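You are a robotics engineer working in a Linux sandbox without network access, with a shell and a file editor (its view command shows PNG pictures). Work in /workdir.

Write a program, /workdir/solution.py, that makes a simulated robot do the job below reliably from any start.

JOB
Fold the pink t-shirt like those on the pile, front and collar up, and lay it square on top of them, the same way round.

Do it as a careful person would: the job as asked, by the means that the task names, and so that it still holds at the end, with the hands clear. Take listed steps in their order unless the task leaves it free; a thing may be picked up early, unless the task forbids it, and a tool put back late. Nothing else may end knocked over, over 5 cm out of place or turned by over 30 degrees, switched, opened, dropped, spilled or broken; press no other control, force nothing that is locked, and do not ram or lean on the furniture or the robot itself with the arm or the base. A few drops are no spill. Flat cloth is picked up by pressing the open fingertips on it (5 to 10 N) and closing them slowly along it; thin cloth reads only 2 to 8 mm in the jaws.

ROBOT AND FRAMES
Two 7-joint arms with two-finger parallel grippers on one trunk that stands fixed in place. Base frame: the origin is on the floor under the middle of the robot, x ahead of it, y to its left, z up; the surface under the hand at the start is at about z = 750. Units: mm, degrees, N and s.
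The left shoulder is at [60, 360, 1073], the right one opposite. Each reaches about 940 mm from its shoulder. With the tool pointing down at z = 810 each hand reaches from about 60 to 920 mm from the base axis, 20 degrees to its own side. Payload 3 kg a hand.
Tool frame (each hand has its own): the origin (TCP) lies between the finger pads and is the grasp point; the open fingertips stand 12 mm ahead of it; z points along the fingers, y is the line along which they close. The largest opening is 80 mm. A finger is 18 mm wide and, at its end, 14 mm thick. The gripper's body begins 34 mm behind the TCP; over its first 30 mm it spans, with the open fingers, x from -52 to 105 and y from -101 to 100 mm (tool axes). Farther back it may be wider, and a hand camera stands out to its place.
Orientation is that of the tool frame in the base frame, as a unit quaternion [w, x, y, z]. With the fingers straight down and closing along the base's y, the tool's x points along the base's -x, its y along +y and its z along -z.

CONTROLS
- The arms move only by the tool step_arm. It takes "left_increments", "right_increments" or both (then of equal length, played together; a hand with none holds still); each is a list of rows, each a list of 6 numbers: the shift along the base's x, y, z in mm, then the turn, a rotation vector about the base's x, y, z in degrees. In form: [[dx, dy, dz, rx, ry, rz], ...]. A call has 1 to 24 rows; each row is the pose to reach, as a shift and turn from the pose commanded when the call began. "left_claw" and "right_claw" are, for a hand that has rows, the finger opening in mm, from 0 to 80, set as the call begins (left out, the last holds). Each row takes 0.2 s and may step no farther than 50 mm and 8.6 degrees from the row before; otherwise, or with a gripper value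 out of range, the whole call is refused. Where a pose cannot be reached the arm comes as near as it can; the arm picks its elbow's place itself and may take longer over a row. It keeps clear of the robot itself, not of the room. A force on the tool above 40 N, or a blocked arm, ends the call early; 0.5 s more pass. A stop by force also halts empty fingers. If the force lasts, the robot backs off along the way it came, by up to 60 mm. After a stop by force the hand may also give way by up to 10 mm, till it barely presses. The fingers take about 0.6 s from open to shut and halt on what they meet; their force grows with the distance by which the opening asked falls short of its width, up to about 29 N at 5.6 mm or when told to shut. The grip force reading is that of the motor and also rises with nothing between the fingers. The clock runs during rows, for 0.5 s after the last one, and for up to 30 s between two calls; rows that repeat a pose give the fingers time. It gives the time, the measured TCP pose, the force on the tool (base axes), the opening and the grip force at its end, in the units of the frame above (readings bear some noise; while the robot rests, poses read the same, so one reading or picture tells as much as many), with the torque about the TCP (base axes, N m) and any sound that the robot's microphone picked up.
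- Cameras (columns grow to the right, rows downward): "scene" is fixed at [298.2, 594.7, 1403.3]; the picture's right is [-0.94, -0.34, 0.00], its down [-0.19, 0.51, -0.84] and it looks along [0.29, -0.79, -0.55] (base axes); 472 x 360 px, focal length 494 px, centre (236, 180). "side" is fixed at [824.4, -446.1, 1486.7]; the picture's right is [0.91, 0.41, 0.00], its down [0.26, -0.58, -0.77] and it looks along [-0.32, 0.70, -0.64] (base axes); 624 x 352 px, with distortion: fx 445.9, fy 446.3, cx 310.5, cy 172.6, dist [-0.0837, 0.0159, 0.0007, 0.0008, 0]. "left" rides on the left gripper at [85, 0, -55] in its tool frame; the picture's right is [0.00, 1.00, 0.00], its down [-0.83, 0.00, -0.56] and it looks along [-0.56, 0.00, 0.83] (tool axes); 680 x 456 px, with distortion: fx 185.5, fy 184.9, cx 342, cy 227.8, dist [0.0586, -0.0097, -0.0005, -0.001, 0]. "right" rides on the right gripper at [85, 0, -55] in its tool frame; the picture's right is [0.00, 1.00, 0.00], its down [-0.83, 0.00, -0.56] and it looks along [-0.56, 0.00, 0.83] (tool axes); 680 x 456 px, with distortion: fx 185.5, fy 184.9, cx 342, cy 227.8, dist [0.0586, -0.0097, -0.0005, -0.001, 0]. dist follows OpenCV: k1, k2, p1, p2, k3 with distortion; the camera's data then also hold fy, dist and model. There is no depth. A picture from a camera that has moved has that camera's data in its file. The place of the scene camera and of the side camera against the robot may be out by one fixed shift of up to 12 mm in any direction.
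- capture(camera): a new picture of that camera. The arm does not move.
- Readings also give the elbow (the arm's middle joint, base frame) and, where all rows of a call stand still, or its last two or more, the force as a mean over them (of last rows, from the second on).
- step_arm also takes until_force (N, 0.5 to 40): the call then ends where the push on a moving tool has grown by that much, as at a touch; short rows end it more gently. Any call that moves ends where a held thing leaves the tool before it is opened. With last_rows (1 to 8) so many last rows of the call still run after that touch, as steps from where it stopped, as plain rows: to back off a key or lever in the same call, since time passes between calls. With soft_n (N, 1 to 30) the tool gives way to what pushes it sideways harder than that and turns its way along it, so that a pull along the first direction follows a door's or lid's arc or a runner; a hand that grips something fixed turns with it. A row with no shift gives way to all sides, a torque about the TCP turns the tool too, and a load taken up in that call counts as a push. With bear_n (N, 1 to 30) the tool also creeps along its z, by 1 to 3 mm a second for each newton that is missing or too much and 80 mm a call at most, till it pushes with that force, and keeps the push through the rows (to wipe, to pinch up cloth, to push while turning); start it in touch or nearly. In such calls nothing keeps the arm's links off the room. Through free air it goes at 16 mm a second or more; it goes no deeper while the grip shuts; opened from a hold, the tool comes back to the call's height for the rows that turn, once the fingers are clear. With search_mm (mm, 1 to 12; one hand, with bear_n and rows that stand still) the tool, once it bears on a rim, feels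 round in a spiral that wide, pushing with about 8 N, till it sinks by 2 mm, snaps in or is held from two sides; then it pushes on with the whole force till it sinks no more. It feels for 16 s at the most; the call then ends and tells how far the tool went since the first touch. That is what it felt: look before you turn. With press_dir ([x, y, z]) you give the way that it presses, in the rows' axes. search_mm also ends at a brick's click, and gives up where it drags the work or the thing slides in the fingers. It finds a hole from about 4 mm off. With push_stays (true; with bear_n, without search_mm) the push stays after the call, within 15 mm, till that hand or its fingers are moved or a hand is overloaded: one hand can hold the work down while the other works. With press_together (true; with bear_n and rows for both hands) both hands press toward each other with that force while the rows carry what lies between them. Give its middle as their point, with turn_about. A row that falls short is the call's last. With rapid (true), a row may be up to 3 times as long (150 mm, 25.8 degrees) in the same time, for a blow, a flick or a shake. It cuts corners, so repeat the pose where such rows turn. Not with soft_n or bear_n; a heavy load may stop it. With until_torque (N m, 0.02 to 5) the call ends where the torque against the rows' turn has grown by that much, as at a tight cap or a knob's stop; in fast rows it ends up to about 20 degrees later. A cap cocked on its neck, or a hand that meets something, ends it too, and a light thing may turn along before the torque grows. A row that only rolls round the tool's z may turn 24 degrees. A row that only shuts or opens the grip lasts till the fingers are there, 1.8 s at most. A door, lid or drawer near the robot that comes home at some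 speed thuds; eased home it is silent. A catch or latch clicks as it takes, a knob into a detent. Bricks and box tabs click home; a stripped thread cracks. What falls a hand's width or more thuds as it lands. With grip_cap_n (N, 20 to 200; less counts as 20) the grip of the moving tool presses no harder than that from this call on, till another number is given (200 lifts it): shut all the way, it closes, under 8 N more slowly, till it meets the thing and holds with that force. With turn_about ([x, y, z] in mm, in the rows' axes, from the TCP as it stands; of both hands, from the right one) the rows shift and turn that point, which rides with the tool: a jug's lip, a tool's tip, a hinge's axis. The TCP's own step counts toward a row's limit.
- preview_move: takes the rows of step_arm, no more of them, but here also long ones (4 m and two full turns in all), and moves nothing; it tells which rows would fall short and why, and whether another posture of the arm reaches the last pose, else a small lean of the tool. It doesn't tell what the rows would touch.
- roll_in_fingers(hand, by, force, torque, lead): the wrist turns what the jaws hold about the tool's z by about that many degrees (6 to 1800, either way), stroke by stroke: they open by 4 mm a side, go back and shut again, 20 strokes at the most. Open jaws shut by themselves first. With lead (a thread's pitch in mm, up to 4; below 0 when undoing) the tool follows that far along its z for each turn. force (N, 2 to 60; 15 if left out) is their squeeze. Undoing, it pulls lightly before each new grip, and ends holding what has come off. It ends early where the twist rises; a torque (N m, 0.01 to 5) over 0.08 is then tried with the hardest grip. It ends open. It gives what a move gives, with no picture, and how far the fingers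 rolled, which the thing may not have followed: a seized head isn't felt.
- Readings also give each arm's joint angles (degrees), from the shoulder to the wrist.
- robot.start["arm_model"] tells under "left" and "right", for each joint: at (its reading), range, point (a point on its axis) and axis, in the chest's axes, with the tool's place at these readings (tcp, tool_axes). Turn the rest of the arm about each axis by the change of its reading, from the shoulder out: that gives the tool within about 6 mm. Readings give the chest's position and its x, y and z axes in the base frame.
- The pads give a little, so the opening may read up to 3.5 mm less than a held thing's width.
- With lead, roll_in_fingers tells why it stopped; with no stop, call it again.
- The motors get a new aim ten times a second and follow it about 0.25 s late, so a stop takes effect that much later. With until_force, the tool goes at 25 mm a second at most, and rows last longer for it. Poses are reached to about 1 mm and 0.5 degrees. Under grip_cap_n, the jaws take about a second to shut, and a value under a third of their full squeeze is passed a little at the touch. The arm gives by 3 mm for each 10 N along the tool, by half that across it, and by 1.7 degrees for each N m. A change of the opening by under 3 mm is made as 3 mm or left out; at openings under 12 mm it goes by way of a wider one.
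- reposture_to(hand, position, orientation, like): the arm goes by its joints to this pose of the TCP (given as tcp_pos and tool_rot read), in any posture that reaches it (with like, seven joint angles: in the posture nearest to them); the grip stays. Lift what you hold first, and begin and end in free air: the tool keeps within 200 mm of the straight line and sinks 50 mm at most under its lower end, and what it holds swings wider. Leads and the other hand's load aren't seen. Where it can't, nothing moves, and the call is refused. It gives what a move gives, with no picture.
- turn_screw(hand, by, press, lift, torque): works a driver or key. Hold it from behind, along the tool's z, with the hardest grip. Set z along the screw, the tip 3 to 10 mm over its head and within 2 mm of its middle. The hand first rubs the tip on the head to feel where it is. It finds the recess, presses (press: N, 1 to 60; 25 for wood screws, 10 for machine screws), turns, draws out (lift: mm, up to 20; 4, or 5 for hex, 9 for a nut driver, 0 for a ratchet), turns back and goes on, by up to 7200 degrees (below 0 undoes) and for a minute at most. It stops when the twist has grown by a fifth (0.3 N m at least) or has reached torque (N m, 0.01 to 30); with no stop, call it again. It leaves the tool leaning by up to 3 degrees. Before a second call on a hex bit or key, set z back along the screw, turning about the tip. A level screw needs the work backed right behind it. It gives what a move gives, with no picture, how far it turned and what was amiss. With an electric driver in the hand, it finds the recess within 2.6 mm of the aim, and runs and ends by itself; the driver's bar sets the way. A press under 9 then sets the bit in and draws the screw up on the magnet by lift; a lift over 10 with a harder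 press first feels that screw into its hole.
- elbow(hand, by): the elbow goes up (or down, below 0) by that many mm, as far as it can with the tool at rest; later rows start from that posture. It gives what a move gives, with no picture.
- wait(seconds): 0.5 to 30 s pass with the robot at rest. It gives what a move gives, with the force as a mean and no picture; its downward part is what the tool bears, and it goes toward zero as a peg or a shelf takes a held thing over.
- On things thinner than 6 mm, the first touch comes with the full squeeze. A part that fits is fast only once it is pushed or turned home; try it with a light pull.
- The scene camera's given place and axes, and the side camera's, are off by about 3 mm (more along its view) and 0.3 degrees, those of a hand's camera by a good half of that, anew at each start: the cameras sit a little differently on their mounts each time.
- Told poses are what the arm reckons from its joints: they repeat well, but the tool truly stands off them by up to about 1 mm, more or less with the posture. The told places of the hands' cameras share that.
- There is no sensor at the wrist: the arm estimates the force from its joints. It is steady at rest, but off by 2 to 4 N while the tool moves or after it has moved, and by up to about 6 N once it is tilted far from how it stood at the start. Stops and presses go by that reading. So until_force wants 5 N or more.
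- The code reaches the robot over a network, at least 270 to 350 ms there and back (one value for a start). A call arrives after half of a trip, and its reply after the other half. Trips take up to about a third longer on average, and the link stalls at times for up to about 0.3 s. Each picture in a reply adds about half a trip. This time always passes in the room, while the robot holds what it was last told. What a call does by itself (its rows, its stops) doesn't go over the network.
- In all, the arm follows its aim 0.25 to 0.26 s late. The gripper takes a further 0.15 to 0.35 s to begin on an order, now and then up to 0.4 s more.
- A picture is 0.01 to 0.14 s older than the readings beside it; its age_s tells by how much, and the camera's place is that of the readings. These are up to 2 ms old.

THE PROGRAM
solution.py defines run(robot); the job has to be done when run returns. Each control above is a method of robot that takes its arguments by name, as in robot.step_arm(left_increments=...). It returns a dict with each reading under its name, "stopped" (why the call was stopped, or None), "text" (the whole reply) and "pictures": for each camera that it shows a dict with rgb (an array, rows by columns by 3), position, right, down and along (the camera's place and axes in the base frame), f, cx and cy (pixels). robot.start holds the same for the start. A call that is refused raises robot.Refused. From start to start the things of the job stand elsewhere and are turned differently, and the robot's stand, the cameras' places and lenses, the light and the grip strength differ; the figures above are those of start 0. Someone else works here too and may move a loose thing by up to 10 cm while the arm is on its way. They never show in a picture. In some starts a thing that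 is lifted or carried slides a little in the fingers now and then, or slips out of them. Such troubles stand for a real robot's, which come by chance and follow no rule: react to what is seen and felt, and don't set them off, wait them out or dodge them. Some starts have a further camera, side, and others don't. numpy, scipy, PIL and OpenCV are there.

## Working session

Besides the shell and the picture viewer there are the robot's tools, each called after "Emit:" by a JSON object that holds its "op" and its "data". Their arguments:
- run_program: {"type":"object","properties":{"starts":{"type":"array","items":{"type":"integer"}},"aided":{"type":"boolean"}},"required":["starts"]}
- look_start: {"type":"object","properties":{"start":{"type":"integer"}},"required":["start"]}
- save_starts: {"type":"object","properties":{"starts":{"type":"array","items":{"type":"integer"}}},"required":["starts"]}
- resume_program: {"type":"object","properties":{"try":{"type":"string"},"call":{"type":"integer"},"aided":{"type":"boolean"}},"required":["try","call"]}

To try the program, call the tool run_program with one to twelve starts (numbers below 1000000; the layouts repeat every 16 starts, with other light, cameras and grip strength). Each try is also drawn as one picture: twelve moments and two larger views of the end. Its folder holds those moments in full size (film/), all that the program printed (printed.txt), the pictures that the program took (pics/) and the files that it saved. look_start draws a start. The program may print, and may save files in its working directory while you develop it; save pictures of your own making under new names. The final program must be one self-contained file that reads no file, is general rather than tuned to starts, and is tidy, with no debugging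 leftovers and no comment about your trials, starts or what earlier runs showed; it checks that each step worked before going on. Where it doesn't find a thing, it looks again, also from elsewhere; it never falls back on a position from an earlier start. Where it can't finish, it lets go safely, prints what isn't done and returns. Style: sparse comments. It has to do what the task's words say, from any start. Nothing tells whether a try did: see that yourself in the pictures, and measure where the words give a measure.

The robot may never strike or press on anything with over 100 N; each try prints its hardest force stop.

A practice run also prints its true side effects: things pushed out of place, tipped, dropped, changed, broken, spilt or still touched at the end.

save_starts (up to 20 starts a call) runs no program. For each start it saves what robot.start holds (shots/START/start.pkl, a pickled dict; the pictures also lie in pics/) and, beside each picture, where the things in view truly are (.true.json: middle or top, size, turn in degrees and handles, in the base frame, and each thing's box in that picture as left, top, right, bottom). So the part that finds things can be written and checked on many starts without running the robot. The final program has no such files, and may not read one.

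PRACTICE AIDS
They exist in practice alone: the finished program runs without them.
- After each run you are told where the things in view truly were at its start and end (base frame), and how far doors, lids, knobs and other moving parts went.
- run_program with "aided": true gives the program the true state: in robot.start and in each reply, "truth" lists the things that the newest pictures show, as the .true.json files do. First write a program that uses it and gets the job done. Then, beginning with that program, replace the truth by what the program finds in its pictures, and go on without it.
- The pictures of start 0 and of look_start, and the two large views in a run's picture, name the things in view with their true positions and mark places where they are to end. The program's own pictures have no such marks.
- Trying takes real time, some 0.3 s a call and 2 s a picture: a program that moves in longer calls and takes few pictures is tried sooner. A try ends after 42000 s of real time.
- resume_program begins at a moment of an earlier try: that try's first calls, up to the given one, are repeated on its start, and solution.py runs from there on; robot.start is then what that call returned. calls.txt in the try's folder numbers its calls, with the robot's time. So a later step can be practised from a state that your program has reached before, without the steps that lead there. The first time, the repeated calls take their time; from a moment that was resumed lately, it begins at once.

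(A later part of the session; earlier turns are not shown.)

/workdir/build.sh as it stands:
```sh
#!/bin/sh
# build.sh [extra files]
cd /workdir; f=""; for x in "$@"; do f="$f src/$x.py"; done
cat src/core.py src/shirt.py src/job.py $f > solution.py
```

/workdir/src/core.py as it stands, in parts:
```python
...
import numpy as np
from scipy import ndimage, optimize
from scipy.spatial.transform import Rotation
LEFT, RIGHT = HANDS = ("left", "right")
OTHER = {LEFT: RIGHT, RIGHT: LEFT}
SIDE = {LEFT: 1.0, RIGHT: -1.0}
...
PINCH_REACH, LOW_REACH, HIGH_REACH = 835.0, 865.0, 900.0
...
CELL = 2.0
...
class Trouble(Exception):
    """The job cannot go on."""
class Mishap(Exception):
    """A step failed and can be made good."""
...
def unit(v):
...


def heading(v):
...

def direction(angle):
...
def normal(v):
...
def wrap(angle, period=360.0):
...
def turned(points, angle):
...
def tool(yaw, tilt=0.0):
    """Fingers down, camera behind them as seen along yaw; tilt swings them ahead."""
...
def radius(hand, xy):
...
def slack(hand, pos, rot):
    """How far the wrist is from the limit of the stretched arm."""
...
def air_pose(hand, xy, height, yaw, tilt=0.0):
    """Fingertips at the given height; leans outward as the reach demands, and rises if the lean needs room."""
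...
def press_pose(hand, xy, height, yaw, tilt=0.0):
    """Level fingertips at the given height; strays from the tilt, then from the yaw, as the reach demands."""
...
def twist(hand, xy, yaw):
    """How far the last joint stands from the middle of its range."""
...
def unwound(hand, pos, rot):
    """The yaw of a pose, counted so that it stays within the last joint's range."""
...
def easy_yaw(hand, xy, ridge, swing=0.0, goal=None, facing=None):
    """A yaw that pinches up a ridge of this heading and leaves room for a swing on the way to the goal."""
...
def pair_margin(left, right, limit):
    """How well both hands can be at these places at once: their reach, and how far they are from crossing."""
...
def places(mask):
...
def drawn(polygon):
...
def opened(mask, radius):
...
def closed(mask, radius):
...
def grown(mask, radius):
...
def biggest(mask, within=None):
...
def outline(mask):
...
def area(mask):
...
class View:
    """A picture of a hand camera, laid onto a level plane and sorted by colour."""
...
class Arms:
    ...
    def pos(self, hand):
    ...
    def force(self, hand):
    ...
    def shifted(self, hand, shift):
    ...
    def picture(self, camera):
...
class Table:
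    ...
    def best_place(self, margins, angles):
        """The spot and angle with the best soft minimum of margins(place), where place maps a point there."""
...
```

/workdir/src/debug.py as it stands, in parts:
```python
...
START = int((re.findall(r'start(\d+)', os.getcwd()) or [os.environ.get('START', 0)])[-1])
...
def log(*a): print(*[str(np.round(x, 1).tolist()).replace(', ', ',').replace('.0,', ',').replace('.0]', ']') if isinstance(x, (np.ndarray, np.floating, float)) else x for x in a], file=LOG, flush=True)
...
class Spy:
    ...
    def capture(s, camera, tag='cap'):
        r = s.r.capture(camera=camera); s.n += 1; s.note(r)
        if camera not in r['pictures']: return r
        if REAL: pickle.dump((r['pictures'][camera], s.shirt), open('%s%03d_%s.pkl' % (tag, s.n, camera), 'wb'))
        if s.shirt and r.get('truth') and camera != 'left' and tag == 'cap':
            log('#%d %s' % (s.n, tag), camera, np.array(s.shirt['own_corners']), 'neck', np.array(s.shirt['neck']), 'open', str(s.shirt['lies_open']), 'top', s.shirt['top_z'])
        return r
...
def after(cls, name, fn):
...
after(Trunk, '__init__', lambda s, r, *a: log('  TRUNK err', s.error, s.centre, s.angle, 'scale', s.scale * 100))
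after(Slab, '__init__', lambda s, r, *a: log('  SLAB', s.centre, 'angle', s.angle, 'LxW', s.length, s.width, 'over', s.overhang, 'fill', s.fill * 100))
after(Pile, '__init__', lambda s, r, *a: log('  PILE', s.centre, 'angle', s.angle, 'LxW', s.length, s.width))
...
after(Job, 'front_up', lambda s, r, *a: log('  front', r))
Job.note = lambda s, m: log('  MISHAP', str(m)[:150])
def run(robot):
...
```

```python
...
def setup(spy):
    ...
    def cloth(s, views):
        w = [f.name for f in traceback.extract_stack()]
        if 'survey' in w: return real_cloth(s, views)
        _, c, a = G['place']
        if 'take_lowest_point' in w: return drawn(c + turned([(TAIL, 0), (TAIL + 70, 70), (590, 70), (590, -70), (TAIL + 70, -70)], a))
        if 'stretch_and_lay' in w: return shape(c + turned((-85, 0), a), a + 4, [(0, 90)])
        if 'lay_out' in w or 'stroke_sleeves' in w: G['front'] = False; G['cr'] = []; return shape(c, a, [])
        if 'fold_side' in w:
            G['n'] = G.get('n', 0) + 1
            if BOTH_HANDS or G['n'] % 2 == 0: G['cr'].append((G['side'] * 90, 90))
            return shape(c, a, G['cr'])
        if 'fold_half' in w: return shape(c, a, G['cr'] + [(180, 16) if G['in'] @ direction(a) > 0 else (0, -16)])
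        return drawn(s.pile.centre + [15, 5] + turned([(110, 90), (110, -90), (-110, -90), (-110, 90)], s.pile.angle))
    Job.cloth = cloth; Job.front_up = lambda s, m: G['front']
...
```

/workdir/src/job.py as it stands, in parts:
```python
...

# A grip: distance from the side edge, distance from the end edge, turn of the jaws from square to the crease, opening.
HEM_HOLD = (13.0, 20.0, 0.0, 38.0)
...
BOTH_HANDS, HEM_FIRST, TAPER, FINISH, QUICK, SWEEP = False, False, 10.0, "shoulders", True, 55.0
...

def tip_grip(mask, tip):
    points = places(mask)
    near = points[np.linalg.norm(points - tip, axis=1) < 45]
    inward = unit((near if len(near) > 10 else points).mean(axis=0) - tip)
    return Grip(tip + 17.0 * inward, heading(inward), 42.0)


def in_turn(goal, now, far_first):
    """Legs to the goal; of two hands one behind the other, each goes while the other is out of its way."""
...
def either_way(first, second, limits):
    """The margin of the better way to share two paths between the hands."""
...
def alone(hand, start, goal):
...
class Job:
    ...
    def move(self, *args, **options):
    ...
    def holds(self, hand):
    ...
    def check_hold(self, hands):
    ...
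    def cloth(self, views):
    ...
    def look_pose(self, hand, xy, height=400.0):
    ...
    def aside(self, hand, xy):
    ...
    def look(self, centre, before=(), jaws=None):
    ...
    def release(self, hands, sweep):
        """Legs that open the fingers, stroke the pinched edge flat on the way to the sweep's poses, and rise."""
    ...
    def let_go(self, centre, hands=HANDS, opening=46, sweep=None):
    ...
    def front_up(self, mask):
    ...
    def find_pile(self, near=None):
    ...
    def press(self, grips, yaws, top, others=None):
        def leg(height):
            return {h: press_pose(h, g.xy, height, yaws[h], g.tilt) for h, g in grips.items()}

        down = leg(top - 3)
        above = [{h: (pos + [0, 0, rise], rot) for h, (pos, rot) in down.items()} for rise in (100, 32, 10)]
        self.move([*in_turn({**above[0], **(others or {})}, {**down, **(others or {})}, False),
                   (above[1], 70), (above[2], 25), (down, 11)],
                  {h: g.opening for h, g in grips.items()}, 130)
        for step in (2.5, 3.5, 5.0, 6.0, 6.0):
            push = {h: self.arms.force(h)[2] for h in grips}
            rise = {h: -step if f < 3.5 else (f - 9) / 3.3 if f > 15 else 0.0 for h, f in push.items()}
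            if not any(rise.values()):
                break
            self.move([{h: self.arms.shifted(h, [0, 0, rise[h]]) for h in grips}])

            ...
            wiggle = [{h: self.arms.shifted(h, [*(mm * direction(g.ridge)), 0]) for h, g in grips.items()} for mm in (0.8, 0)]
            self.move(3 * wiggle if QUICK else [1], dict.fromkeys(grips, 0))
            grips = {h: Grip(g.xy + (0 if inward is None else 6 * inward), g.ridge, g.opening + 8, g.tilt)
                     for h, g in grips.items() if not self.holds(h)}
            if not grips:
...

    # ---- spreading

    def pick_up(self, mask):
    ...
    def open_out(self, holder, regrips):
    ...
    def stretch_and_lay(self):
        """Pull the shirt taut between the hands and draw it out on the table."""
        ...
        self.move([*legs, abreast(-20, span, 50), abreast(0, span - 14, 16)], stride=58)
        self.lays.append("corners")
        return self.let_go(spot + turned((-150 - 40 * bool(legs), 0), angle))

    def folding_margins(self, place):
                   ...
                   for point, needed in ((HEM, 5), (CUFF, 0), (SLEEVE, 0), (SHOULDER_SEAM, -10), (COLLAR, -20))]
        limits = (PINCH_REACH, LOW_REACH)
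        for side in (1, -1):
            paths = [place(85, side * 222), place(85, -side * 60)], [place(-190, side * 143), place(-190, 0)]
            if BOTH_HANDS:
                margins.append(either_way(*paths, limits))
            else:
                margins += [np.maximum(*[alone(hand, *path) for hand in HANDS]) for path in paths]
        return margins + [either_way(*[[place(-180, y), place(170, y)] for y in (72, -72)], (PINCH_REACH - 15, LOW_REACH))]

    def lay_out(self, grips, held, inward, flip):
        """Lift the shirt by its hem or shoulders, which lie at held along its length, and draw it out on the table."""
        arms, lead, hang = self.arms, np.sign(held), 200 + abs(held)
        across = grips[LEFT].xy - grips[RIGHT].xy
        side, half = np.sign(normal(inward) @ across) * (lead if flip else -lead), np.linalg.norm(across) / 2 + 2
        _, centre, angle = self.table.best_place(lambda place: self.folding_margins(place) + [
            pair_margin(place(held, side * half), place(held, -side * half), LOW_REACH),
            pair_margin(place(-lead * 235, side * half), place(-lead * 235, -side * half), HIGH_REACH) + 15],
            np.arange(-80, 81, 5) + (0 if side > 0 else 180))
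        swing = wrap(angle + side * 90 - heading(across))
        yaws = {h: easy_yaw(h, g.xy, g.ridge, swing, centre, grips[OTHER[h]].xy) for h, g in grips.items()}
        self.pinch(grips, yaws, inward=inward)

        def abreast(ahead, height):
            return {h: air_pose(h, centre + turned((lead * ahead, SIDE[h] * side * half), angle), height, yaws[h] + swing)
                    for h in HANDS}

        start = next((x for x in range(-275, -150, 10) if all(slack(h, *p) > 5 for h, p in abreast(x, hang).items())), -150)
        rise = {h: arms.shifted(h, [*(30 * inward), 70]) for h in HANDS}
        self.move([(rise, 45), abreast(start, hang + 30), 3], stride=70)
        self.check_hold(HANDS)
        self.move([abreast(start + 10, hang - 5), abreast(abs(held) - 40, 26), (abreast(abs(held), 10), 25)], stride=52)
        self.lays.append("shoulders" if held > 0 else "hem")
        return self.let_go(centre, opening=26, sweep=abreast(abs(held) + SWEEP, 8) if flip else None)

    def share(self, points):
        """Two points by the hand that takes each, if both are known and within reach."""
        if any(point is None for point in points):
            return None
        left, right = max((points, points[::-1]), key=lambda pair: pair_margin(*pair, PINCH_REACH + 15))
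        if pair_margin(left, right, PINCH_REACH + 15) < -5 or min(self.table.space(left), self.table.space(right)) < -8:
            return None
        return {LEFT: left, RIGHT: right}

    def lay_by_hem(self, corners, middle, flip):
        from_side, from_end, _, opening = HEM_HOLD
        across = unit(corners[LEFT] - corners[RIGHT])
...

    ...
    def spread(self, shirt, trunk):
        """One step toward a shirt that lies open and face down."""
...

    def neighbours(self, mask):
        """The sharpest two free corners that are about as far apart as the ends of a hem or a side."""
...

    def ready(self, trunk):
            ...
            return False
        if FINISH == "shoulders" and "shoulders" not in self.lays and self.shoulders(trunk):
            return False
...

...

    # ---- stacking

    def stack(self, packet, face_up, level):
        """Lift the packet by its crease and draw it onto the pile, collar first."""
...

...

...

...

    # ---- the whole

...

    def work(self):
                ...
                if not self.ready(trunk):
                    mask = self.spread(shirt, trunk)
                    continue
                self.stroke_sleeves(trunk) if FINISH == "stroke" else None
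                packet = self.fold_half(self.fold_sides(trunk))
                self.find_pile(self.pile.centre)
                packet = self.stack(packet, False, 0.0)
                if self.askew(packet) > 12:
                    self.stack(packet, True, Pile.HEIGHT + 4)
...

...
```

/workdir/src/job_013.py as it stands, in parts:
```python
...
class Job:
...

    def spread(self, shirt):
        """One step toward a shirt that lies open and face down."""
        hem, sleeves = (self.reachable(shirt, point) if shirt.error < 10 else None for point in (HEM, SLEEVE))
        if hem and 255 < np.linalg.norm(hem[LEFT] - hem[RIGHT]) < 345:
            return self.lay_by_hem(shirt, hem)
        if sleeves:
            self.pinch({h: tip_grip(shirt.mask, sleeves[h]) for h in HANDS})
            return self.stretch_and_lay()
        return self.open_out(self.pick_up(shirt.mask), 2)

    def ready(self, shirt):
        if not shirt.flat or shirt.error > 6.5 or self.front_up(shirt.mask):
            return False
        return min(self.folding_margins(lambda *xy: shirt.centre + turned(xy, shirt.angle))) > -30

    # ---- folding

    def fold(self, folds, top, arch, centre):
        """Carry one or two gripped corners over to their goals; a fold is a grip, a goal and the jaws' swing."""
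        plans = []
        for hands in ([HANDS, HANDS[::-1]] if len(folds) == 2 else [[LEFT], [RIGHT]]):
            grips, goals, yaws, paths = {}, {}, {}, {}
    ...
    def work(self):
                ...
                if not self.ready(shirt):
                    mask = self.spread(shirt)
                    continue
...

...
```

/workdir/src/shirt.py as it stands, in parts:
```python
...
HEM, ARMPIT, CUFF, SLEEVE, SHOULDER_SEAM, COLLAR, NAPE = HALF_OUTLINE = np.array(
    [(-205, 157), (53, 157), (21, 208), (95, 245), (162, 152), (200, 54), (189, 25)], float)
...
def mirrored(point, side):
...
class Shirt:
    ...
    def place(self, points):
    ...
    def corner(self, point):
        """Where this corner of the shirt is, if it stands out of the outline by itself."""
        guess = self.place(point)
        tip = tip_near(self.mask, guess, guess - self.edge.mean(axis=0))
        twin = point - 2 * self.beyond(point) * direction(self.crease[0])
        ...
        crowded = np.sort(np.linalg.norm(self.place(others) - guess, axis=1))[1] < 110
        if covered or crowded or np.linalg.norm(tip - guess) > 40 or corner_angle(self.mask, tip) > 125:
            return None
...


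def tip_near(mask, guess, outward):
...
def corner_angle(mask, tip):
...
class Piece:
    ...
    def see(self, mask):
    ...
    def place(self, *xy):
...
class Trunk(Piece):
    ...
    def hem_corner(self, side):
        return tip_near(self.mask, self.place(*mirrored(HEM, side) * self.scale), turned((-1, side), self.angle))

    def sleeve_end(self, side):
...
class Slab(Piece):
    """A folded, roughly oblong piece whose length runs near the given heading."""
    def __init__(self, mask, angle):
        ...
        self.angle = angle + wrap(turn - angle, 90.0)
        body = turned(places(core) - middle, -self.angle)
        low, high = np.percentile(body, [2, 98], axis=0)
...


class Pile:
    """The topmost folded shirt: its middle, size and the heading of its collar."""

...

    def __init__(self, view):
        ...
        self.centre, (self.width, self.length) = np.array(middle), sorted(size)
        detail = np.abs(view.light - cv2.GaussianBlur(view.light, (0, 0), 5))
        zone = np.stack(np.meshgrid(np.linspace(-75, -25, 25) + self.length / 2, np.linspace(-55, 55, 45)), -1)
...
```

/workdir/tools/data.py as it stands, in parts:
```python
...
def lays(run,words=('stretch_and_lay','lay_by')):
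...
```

```bash
cd /workdir && cp src/shirt.py src/shirt_015.py && python - <<'E'
s=open('src/job.py').read()
def cut(a,b,new):
    global s
    i=s.index(a); j=s.index(b,i); s=s[:i]+new+s[j:]
cut("# A grip: distance","def tip_grip",'''# A grip: distance from the side edge, distance from the end edge, opening of the jaws.
HEM_HOLD = (13.0, 20.0, 38.0)
HEM_FOLD = (18.0, 14.0, 34.0)
SLEEVE_FOLD = (22.0, 0.0, 38.0)
END_FOLD = (20.0, 21.0, 42.0)
CARRY = (0.0, 10.0, 44.0)
SWEEP = 55.0
BOTH_HANDS, SLEEVE_PATH, LAND, FOLD_SWEEP, HALF_ALONE, PILE_SWEEP, DRAW = False, (20.0, 0.0, 0.5), (20.0, 30.0), 45.0, False, 40.0, 40.0
SLEEVE_TAKEUP, HEM_TAKEUP, HALF_TAKEUP = 10.0, 3.0, 12.0


class Grip:
    def __init__(self, xy, ridge, opening, tilt=0.0):
        self.xy, self.ridge, self.opening, self.tilt = np.asarray(xy, float), ridge, opening, tilt


''')
cut("        down = leg(top - 3)","    # ---- spreading",'''        down = leg(top - 2.5)
        above = [{h: (pos + [0, 0, rise], rot) for h, (pos, rot) in down.items()} for rise in (100, 30, 10)]
        self.move([*in_turn({**above[0], **(others or {})}, {**down, **(others or {})}, False), (above[1], 72)],
                  {h: g.opening for h, g in grips.items()}, 130, [(above[2], 21), (down, 7)])
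        for step in (2.0, 2.5, 3.0, 3.5, 4.0, 4.0, 4.0):
            push = {h: self.arms.force(h)[2] for h in grips}
            rise = {h: -step if f < 3.0 else (f - 8) / 7 if f > 14 else 0.0 for h, f in push.items()}
            if not any(rise.values()):
                break
            self.arms.move([{h: self.arms.shifted(h, [0, 0, rise[h]]) for h in grips}])

    def pinch(self, grips, yaws=None, top=3.0, others=None, inward=None):
        yaws = yaws or {h: easy_yaw(h, g.xy, g.ridge) for h, g in grips.items()}
        for _ in range(2):
            self.press(grips, yaws, top, others)
            if self.arms.move([1], dict.fromkeys(grips, 0)):
                self.move([1], dict.fromkeys(grips, 0))
            grips = {h: Grip(g.xy + (0 if inward is None else 7 * inward), g.ridge, g.opening + 8, g.tilt)
                     for h, g in grips.items() if not self.holds(h)}
            if not grips:
                return
        raise Mishap("the fingers closed on nothing")

    def push(self, edge, inward, travel, height, opening, idle=None):
        """Shove an edge inward with the sides of the open fingers; leaves the hand above it."""
        hand = min(HANDS, key=lambda h: abs(radius(h, edge) - 560))
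        yaw = unwound(hand, edge, tool(heading(inward)))
        if twist(hand, edge, yaw) > 140:
            yaw = easy_yaw(hand, edge, heading(inward))
        legs = [({hand: press_pose(hand, edge + (ahead - 9) * inward, height + rise, yaw)}, stride) for ahead, rise, stride in
                ((-16, 90, 130), (-16, 0, 32), (travel, 0, 9), (travel - 12, 3, 14), (travel - 14, 80, 45))]
        self.move([({**legs[0][0], **self.aside(OTHER[hand], edge)}, 130), *legs[1:]], {hand: opening}, 130)
        return hand

''')
s=s.replace('''                  {h: g.opening for h, g in grips.items()}, 130, [(above[2], 21), (down, 7)])''','''                  {h: g.opening for h, g in grips.items()}, 130)''')
s=s.replace('''        self.move([*in_turn({**above[0], **(others or {})}, {**down, **(others or {})}, False), (above[1], 72)],
                  {h: g.opening for h, g in grips.items()}, 130)''','''        why = self.arms.move([*in_turn({**above[0], **(others or {})}, {**down, **(others or {})}, False),
                              (above[1], 72), (above[2], 21), (down, 7)], {h: g.opening for h, g in grips.items()}, 130)
        if why and any(np.linalg.norm(self.arms.pos(h) - down[h][0]) > 12 for h in grips):
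            raise Mishap(why)''')
s=s.replace("edge, inward, travel, height, opening, idle=None)","edge, inward, travel, height, opening)")
cut("        limits = (PINCH_REACH, LOW_REACH)","    def share",'''        for side in (1, -1):
            paths = [place(85, side * 222), place(75, -side * 65)], [place(-190, side * 140), place(-190, -side * 10)]
            if BOTH_HANDS:
                margins.append(either_way(*paths, (PINCH_REACH, LOW_REACH)))
            else:
                margins += [np.maximum(*[alone(hand, *path) for hand in HANDS]) for path in paths]
        return margins + [either_way(*[[place(-180, y), place(170, y)] for y in (66, -66)], (PINCH_REACH - 15, LOW_REACH))]

    def lay_by_hem(self, corners, middle, flip):
        """Lift the shirt by its hem and draw it out on the table, turning it over once or twice."""
        arms, (from_side, from_end, opening) = self.arms, HEM_HOLD
        across = unit(corners[LEFT] - corners[RIGHT])
        inward = np.sign(normal(across) @ (middle - corners[LEFT])) * normal(across)
        grips = {h: Grip(corners[h] - SIDE[h] * from_side * across + from_end * inward, heading(across), opening) for h in HANDS}
        side = np.sign(normal(inward) @ across) * (-1 if flip else 1)
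        half = np.linalg.norm(grips[LEFT].xy - grips[RIGHT].xy) / 2 + 2
        _, centre, angle = self.table.best_place(lambda place: self.folding_margins(place) + [
            pair_margin(place(-180, side * half), place(-180, -side * half), LOW_REACH),
            pair_margin(place(235, side * half), place(235, -side * half), HIGH_REACH) + 15],
            np.arange(-80, 81, 5) + (0 if side > 0 else 180))
        swing = wrap(angle + side * 90 - heading(across))
        yaws = {h: easy_yaw(h, g.xy, g.ridge, swing, centre, grips[OTHER[h]].xy) for h, g in grips.items()}
        self.pinch(grips, yaws, inward=inward)

        def abreast(ahead, height):
            return {h: air_pose(h, centre + turned((-ahead, SIDE[h] * side * half), angle), height, yaws[h] + swing)
                    for h in HANDS}

        def farthest(places):
            return next((x for x in places if all(slack(h, *p) > 5 for h, p in abreast(x, 410).items())), places[-1])

        start, legs = farthest(range(-275, -150, 10)), [({h: arms.shifted(h, [*(30 * inward), 70]) for h in HANDS}, 45)]
        if not flip:
            back = farthest(range(150, 20, -10))
            legs += [abreast(back, 410), 3, (abreast(back - 10, 375), 52), (abreast(back - 290, 130), 52)]
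        self.move([*legs, abreast(start, 410), 3], stride=70)
        self.check_hold(HANDS)
        self.move([abreast(start + 10, 375), abreast(140, 26), (abreast(180, 10), 25)], stride=52)
        self.lays.append("hem")
        return self.let_go(centre, opening=26, sweep=abreast(180 + SWEEP, 8))

''')
cut("    def lay_by_hem(self, corners, middle, flip):\n        from_side","    def neighbours",'''    def spread(self, shirt):
        """One step toward a shirt that lies open and face down."""
        mask = shirt.mask
        if area(mask) < 5.5e4 or len(self.lays) > 5:
            return self.open_out(self.pick_up(mask), 2)
        hem, sleeves = (self.share([shirt.corner(mirrored(point, side)) for side in (1, -1)]) for point in (HEM, SLEEVE))
        if hem and 255 < np.linalg.norm(hem[LEFT] - hem[RIGHT]) < 345:
            return self.lay_by_hem(hem, shirt.edge.mean(axis=0), self.front_up(mask) or area(mask) < 1.1e5)
        if sleeves and self.lays[-1:] != ["sleeves"]:
            return self.lay_by_corners(mask, sleeves, "sleeves")
        pair = self.neighbours(mask)
        if pair and self.lays[-2:] != ["corners"] * 2:
            return self.lay_by_corners(mask, pair, "corners")
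        return self.open_out(self.pick_up(mask), 2)

    def lay_by_corners(self, mask, pair, name):
        self.lays.append(name)
        self.pinch({h: tip_grip(mask, pair[h]) for h in HANDS})
        return self.stretch_and_lay()

''')
s=s.replace('''        self.lays.append("corners")
        return self.let_go(spot''','''        return self.let_go(spot''')
cut("        if FINISH ==","    # ---- stacking",'''        if "hem" not in self.lays and min(side * trunk.sleeve_end(side)[1] for side in (1, -1)) < 215:
            return False
        return min(self.folding_margins(trunk.place)) > -35

    # ---- folding

    def fold(self, folds, top, land, arch, centre, bulge=np.zeros(2)):
        """Carry one or two grips over to their goals, and look at the result."""
        plans = []
        for hands in ([HANDS, HANDS[::-1]] if len(folds) == 2 else [[LEFT], [RIGHT]]):
            grips, goals, yaws, paths = {}, {}, {}, {}
            for hand, (grip, goal), (other, _) in zip(hands, folds, folds[::-1]):
                grips[hand], goals[hand] = grip, goal
                yaws[hand] = easy_yaw(hand, grip.xy, grip.ridge, 0.0, goal, None if other is grip else other.xy)
                yaw = unwound(hand, grip.xy, press_pose(hand, grip.xy, top, yaws[hand], grip.tilt)[1])
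                crest = 14 + arch * np.linalg.norm(goal - grip.xy) / 2
                paths[hand] = [air_pose(hand, grip.xy + (goal - grip.xy) * (1 - np.cos(np.pi * s)) / 2 + bulge * np.sin(np.pi * s),
                                        top + s * (land - top) + crest * np.sin(np.pi * s) ** 0.7,
                                        yaw + s * (yaws[hand] - yaw), grip.tilt)
                               for s in np.arange(0.125, 1.01, 0.125).clip(max=0.9999)]
                paths[hand].append(air_pose(hand, goal + FOLD_SWEEP * unit(goal - grip.xy), land + 2, yaws[hand], grip.tilt))
            margin = alone(hand, grip.xy, goal) if other is grip else min(
                pair_margin(grips[LEFT].xy, grips[RIGHT].xy, PINCH_REACH), pair_margin(goals[LEFT], goals[RIGHT], LOW_REACH))
            plans.append((margin, grips, yaws, [{h: paths[h][i] for h in hands} for i in range(9)]))
        _, grips, yaws, legs = max(plans, key=lambda plan: plan[0])
        idle = {h: self.look_pose(h, centre + [-60, SIDE[h] * 400]) for h in HANDS if h not in grips}
        self.pinch(grips, yaws, top, idle, unit(folds[0][1] - folds[0][0].xy))
        self.move(legs[:-1])
        self.check_hold(grips)
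        return self.let_go(centre, list(grips), 26, legs[-1])

    def sleeve_fold(self, trunk, side, crease):
        from_side, _, opening = SLEEVE_FOLD
        along, out = trunk.sleeve_end(side) * [1, side] - [0, from_side]
        takeup = SLEEVE_TAKEUP + 0.15 * np.clip(215 - out, 0, 50)
        return (Grip(trunk.place(along, side * out), trunk.angle, opening),
                trunk.place(along - SLEEVE_PATH[0], side * (2 * (crease + takeup) - out)))

    def hem_fold(self, trunk, side, crease, hem):
        from_side, from_end, opening = HEM_FOLD
        grip = Grip(trunk.hem_corner(side) + turned((from_end, -side * from_side), trunk.angle), trunk.angle, opening)
        return grip, trunk.place(hem[0] + from_end, side * (2 * (crease + HEM_TAKEUP) - side * hem[1] + from_side))

    def fold_side(self, trunk, side, crease, hem, land):
        folds = [self.sleeve_fold(trunk, side, crease)] + [self.hem_fold(trunk, side, crease, hem)] * BOTH_HANDS
        trunk.see(self.fold(folds, 3.0, land, SLEEVE_PATH[2], trunk.centre, -SLEEVE_PATH[1] * direction(trunk.angle)))
        out = side * trunk.side(side, -160, 50)
        if out > crease + 28:
            trunk.see(self.fold([self.hem_fold(trunk, side, crease, hem)], 3.0, LAND[0], 0.7, trunk.centre))
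        elif out > crease + 10:
            self.push(trunk.place(-170, side * out), turned((0, -side), trunk.angle), out - crease + 40, 20.0, 60)
            trunk.see(self.look(trunk.centre))

    def fold_sides(self, trunk):
        first = min((1, -1), key=lambda side: side * trunk.sleeve_end(side)[1])
        hems = {side: (trunk.end(-1, side * 110), side * -HEM[0] * 0 + side * HEM[1] * trunk.scale[1]) for side in (1, -1)}
        for side, land in zip((first, -first), LAND):
            self.fold_side(trunk, side, (self.pile.width + 10) / 2, hems[side], land)
        return Slab(trunk.mask, trunk.angle)

    def fold_half(self, strip):
        """Fold the hem over toward the collar; the packet's length runs from the crease to the collar."""
        from_side, from_end, opening = END_FOLD
        crease = strip.length / 2 - self.pile.length - 6 - HALF_TAKEUP
        left, right = (strip.side(side, 28 - strip.length / 2) for side in (1, -1))
        half = (left - right) / 2 - from_side
        folds = []
        for across in [0.0] if HALF_ALONE or half < 48 else [max(half, 58), -max(half, 58)]:
            along = strip.end(-1, (left + right) / 2 + 0.85 * across) + from_end
            grip = Grip(strip.place(along, (left + right) / 2 + across), strip.angle + 90, opening, 16.0 * bool(across))
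            folds.append((grip, strip.place(2 * crease - along, across)))
        return Slab(self.fold(folds, 6.0, 36.0, 0.4, strip.place(crease + 100, 0)), strip.angle)

''')
s=s.replace("side * -HEM[0] * 0 + ","")
cut("    def stack(","    # ---- the whole",'''    def stack(self, packet):
        """Lift the packet by its crease and draw it onto the pile, collar first, which turns it face up."""
        arms, pile, (_, from_end, opening) = self.arms, self.pile, CARRY
        ahead, way = direction(packet.angle), direction(pile.angle)
        middle = np.mean([packet.side(side, 35 - packet.length / 2) for side in (1, -1)])
        grip = Grip(packet.place(packet.end(-1) + from_end, middle), packet.angle + 90, opening)
        goal = pile.centre + (20 - packet.length / 2) * way
        hand = min(HANDS, key=lambda h: max(radius(h, goal), radius(h, grip.xy)))

        def strain(plan):
            yaw, swing = plan
            return abs(swing) / 20 + max(twist(hand, grip.xy, yaw), twist(hand, goal, yaw + swing))

        yaw, swing = min(((wrap(grip.ridge, 180.0) + a, wrap(pile.angle - packet.angle + 180) + b)
                          for a in (-180, 0, 180) for b in (-360, 0, 360)), key=strain)
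        self.pinch({hand: grip}, {hand: yaw}, 10.0, self.aside(OTHER[hand], grip.xy), ahead)
        hang = packet.length - 20
        top = Pile.HEIGHT + hang + 20
        start, end = grip.xy + 0.7 * hang * ahead, goal + (hang + DRAW) * way
        self.move([({hand: air_pose(hand, grip.xy + 15 * ahead, 50, yaw)}, 25), ({hand: air_pose(hand, start, top + 20, yaw)}, 45)]
                  + [({hand: air_pose(hand, start + s * (end - start), top + 20, yaw + s * swing)}, 45)
                     for s in np.arange(1, 11) / 10 if s == 1 or abs(swing) > 30] + [3], stride=60)
        self.check_hold([hand])
        self.move([{hand: air_pose(hand, end, top - 10, yaw + swing)},
                   {hand: air_pose(hand, goal + 30 * way, Pile.HEIGHT + 34, yaw + swing)},
                   ({hand: air_pose(hand, goal, Pile.HEIGHT + 20, yaw + swing)}, 15)], stride=36)
        self.check_hold([hand])
        sweep = {hand: air_pose(hand, goal - PILE_SWEEP * way, Pile.HEIGHT + 32, yaw + swing)} if PILE_SWEEP else None
        return self.inspect(hand, self.release([hand], sweep))

    def inspect(self, hand, before=()):
        self.move([*before, {hand: self.look_pose(hand, self.pile.centre + [60, 0], 330)}], {hand: 44}, 130)
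        return Slab(self.cloth([View(self.arms.picture(hand), Pile.HEIGHT + 14)]), self.pile.angle)

    def square_up(self, packet):
        """Push the packet in where it stands out over the pile."""
        way = direction(self.pile.angle)
        for _ in range(3):
            pushes = []
            for along in (packet.length / 2 - 55, 45 - packet.length / 2):
                off = (packet.place(along, 0) - self.pile.centre) @ normal(way)
                side = np.sign(off)
                pushes.append((abs(off), packet.place(along, packet.side(side, along, 30)), -side * normal(way)))
            pushes.append(((self.pile.centre - packet.centre) @ way, packet.place(packet.end(-1, 0, 50), 0), way))
            off, edge, inward = max(pushes, key=lambda push: push[0])
            if off < 5:
                break
            packet = self.inspect(self.push(edge, inward, off + 6, Pile.HEIGHT + 6, 56))
        return packet

''')
s=s.replace("mask = self.spread(shirt, trunk)","mask = self.spread(shirt)")
cut("                self.stroke_sleeves","                return\n",'''                packet = self.fold_half(self.fold_sides(trunk))
                self.find_pile(self.pile.centre)
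                self.square_up(self.stack(packet))
''')
open('src/job.py','w').write(s)

s=open('src/shirt.py').read()
s=s.replace('''        guess = self.place(point)
''','''        guess = self.place(point)
''')
s=s.replace("        if covered or crowded or np.linalg.norm(tip - guess) > 40 or corner_angle(self.mask, tip) > 125:",
"        blunt = corner_angle(self.mask, tip) > (150 if self.error < 6.5 else 125)\n        if self.error > 10 or covered or crowded or blunt or np.linalg.norm(tip - guess) > 40:")
s=s.replace('''        return tip_near(self.mask, self.place(*mirrored(HEM, side) * self.scale), turned((-1, side), self.angle))''',
'''        zone = self.points[self.points[:, 0] < -110]
        scores = zone @ [-0.45, side]
        return self.place(*zone[scores > scores.max() - 2.5].mean(axis=0))''')
cut('        body = turned(places(core)','class Pile','''        self.centre = np.array(middle)
        for _ in range(2):
            self.see(core)
            low, high = self.end(-1, span=60), self.end(1, span=60)
            stations = np.arange(low + 25, high - 35, 6.0)
            if len(stations) < 5:
                raise Mishap("the folded shirt is too short")
            left, right = (np.array([self.side(side, x, 4) for x in stations]) for side in (1, -1))
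            slope, offset = stats.theilslopes((left + right) / 2, stations, method="joint")[:2]
            self.centre = self.place((low + high) / 2, offset + slope * (low + high) / 2)
            self.angle += np.degrees(np.arctan(slope))
        self.see(mask)
        low, high = self.end(-1, span=60), self.end(1, span=60)
        self.centre = self.place((low + high) / 2, 0)
        self.length, self.width = high - low + CELL, np.median(left - right) + CELL
        self.see(mask)
        self.overhang = (np.abs(self.points) - [self.length / 2, self.width / 2]).max()
        self.fill = area(mask) / (self.length * self.width)


''')
cut("class Pile:","        detail =",'''class Pile(Slab):
    """The topmost folded shirt: its middle, size and the heading of its collar."""

    HEIGHT = 40.0

    def __init__(self, view):
        mask = biggest(opened(closed(view.teal, 4), 10))
        if not 2.5e4 < area(mask) < 6e4 or (grown(mask, 8) & ~view.seen).any():
            raise Trouble("the pile is not in view")
        _, size, angle = cv2.minAreaRect(outline(mask).astype(np.float32))
        super().__init__(mask, angle + 90.0 * (size[1] > size[0]))
        angle = self.angle
''')
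open('src/shirt.py','w').write(s)
s=open('src/core.py').read()
s=s.replace("from scipy import ndimage, optimize","from scipy import ndimage, optimize, stats")
open('src/core.py','w').write(s)
E
cat > src/var1.py <<'E'

def variant():
    global HEM_FOLD, CARRY, BOTH_HANDS, SLEEVE_PATH, LAND, FOLD_SWEEP, HALF_ALONE, PILE_SWEEP, DRAW, HEM_TAKEUP
    k = [0, 1, 2, 5, 6, 9, 12, 13, 15, 7, 10, 11, 3, 14, 4, 8].index(START % 16) % 12
    BOTH_HANDS = k in (0, 5, 9, 10)
    a, b, c, d, two = (0, 0, 0.9), (28, 0, 0.5), (8, 30, 0.6), (12, 0, 0.25), (0, 0, 0.5)
    SLEEVE_PATH = [two, a, b, c, d, two, c, b, a, two, two, d][k]
    LAND, FOLD_SWEEP = [((20, 30), 45), ((14, 22), 30), ((20, 30), 1)][[0, 0, 0, 0, 1, 1, 2, 1, 2, 2, 0, 0][k]]
    HEM_TAKEUP = 10.0 if k in (10, 4, 7) else 3.0
    HALF_ALONE = k in (2, 5, 8, 11)
    CARRY = [(0, 10, 44), (0, 6, 40), (0, 16, 50)][k % 3]
    PILE_SWEEP = [40.0, 0.0][(k // 2) % 2]
    DRAW = [40.0, 70.0][(k // 3) % 2]
    log('VARIANT both', BOTH_HANDS, SLEEVE_PATH, LAND, FOLD_SWEEP, HEM_TAKEUP, 'alone', HALF_ALONE, CARRY, PILE_SWEEP, DRAW)
E
cat > src/real1.py <<'E'

def setup(spy):
    variant(); spy.cap = 290
    def peek(w, opening, prev):
        if opening and (prev.startswith('fold<') or prev.startswith('stack')): return opening[:1]
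        return []
    spy.peek = peek
E
python - <<'E'
s=open('/workdir/src/debug.py').read()
s=s.replace("and camera != 'left' and tag == 'cap':","and (camera != 'left' or tag == 'peek'):")
s=s.replace("after(Slab, '__init__', lambda s, r, *a: log(","after(Slab, '__init__', lambda s, r, *a: isinstance(s, Pile) or log(")
s=s.replace("Job.note =","after(Job, 'sleeve_fold', lambda s, r, *a: log('  sleeve', a[1], r[0].xy, r[1]))\nafter(Job, 'hem_fold', lambda s, r, *a: log('  hemfold', a[1], r[0].xy, r[1]))\nafter(Job, 'push', lambda s, r, *a: log('  pushed', a[0], a[1], a[2]))\nJob.note =")
open('/workdir/src/debug.py','w').write(s)
s=open('/workdir/src/ghost.py').read()
s=s.replace("'lay_out' in w or 'stroke_sleeves' in w","'lay_by_hem' in w")
s=s.replace("drawn(s.pile.centre + [15, 5] + turned([(110, 90), (110, -90), (-110, -90), (-110, 90)], s.pile.angle))","drawn(s.pile.centre + rng.uniform(-12, 12, 2) + turned([(110, 90), (110, -90), (-110, -90), (-110, 90)], s.pile.angle + rng.uniform(-6, 6)))")
s=s.replace("G['cr'].append((G['side'] * 90, 90))","G['cr'].append((G['side'] * 90, 80 if START % 2 else 74))")
open('/workdir/src/ghost.py','w').write(s)
E
./build.sh debug var1 ghost && for n in 0 5 13 2 9 7; do timeout 280 python tools/dry.py $n > /tmp/d$n.txt 2>&1; tail -2 /tmp/d$n.txt; grep -E "SLACK|MISHAP" /tmp/d$n.txt; done; grep -vE "^#" /tmp/d0.txt | cut -c1-150
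```

```text
done
done 125 3
done
done 140 2
done
done 137 2
done
done 138 2
done
done 127 2
done
done 127 2
VARIANT both True (0, 0, 0.5) (20, 30) 45 3.0 alone False (0, 10, 44) 40.0 40.0
  SHIRT err 42.5 [567.2,-63.7] 23.0 scale [86,86] crease [0,400] area 29.5
  TRUNK err 14.3 [602.7,42.7] 46.5 scale [42.5,51.1]
  place 81.0 [580,-180] 90.0
  place 80.2 [530,190] -75.0
  place 74.9 [830,-10] 0
  SHIRT err 0.5 [745.9,-9.9] 4.1 scale [100.1,99.5] crease [-0.1,89.3] area 101.9
  TRUNK err 10.8 [697.9,-12.3] 4.2 scale [76.6,101]
  place -25.3 [590,-20] 225
  SHIRT err 0.5 [590.1,-20.3] 225.0 scale [99.6,99.6] crease [0,400] area 137.8
  TRUNK err 0.3 [590.1,-20.2] 225.0 scale [99.6,99.6]
  sleeve -1 [371.5,76.4] [542.4,-94.5]
  hemfold -1 [626.3,210.9] [687.8,150.4]
  sleeve 1 [686.5,-240.4] [514.1,-68]
  hemfold 1 [822,14.2] [760.7,77.5]
  SLAB [593,-17] angle 225.0 LxW 400.8 149.1 over 16.0 fill 100.8
  SLAB [526,-84] angle 225.0 LxW 214.1 149.1 over 16.0 fill 100.4
  SLAB [543.5,-420.5] angle -5.6 LxW 222.2 181.8 over 0.5 fill 99.9
  pushed [590.6,-515.4] [-0,1] 17.0
  SLAB [528.5,-407.4] angle 4.9 LxW 222.0 181.7 over 0.4 fill 99.9
  pushed [576.6,-312.5] [0,-1] 18.3
  SLAB [543,-409] angle 0.8 LxW 222.5 182.0 over 0.0 fill 99.8
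  pushed [598,-317.9] [0,-1] 12.8
  SLAB [550.4,-407.5] angle -5.9 LxW 222.5 182.0 over 0.5 fill 99.9
done
done 125 3
```

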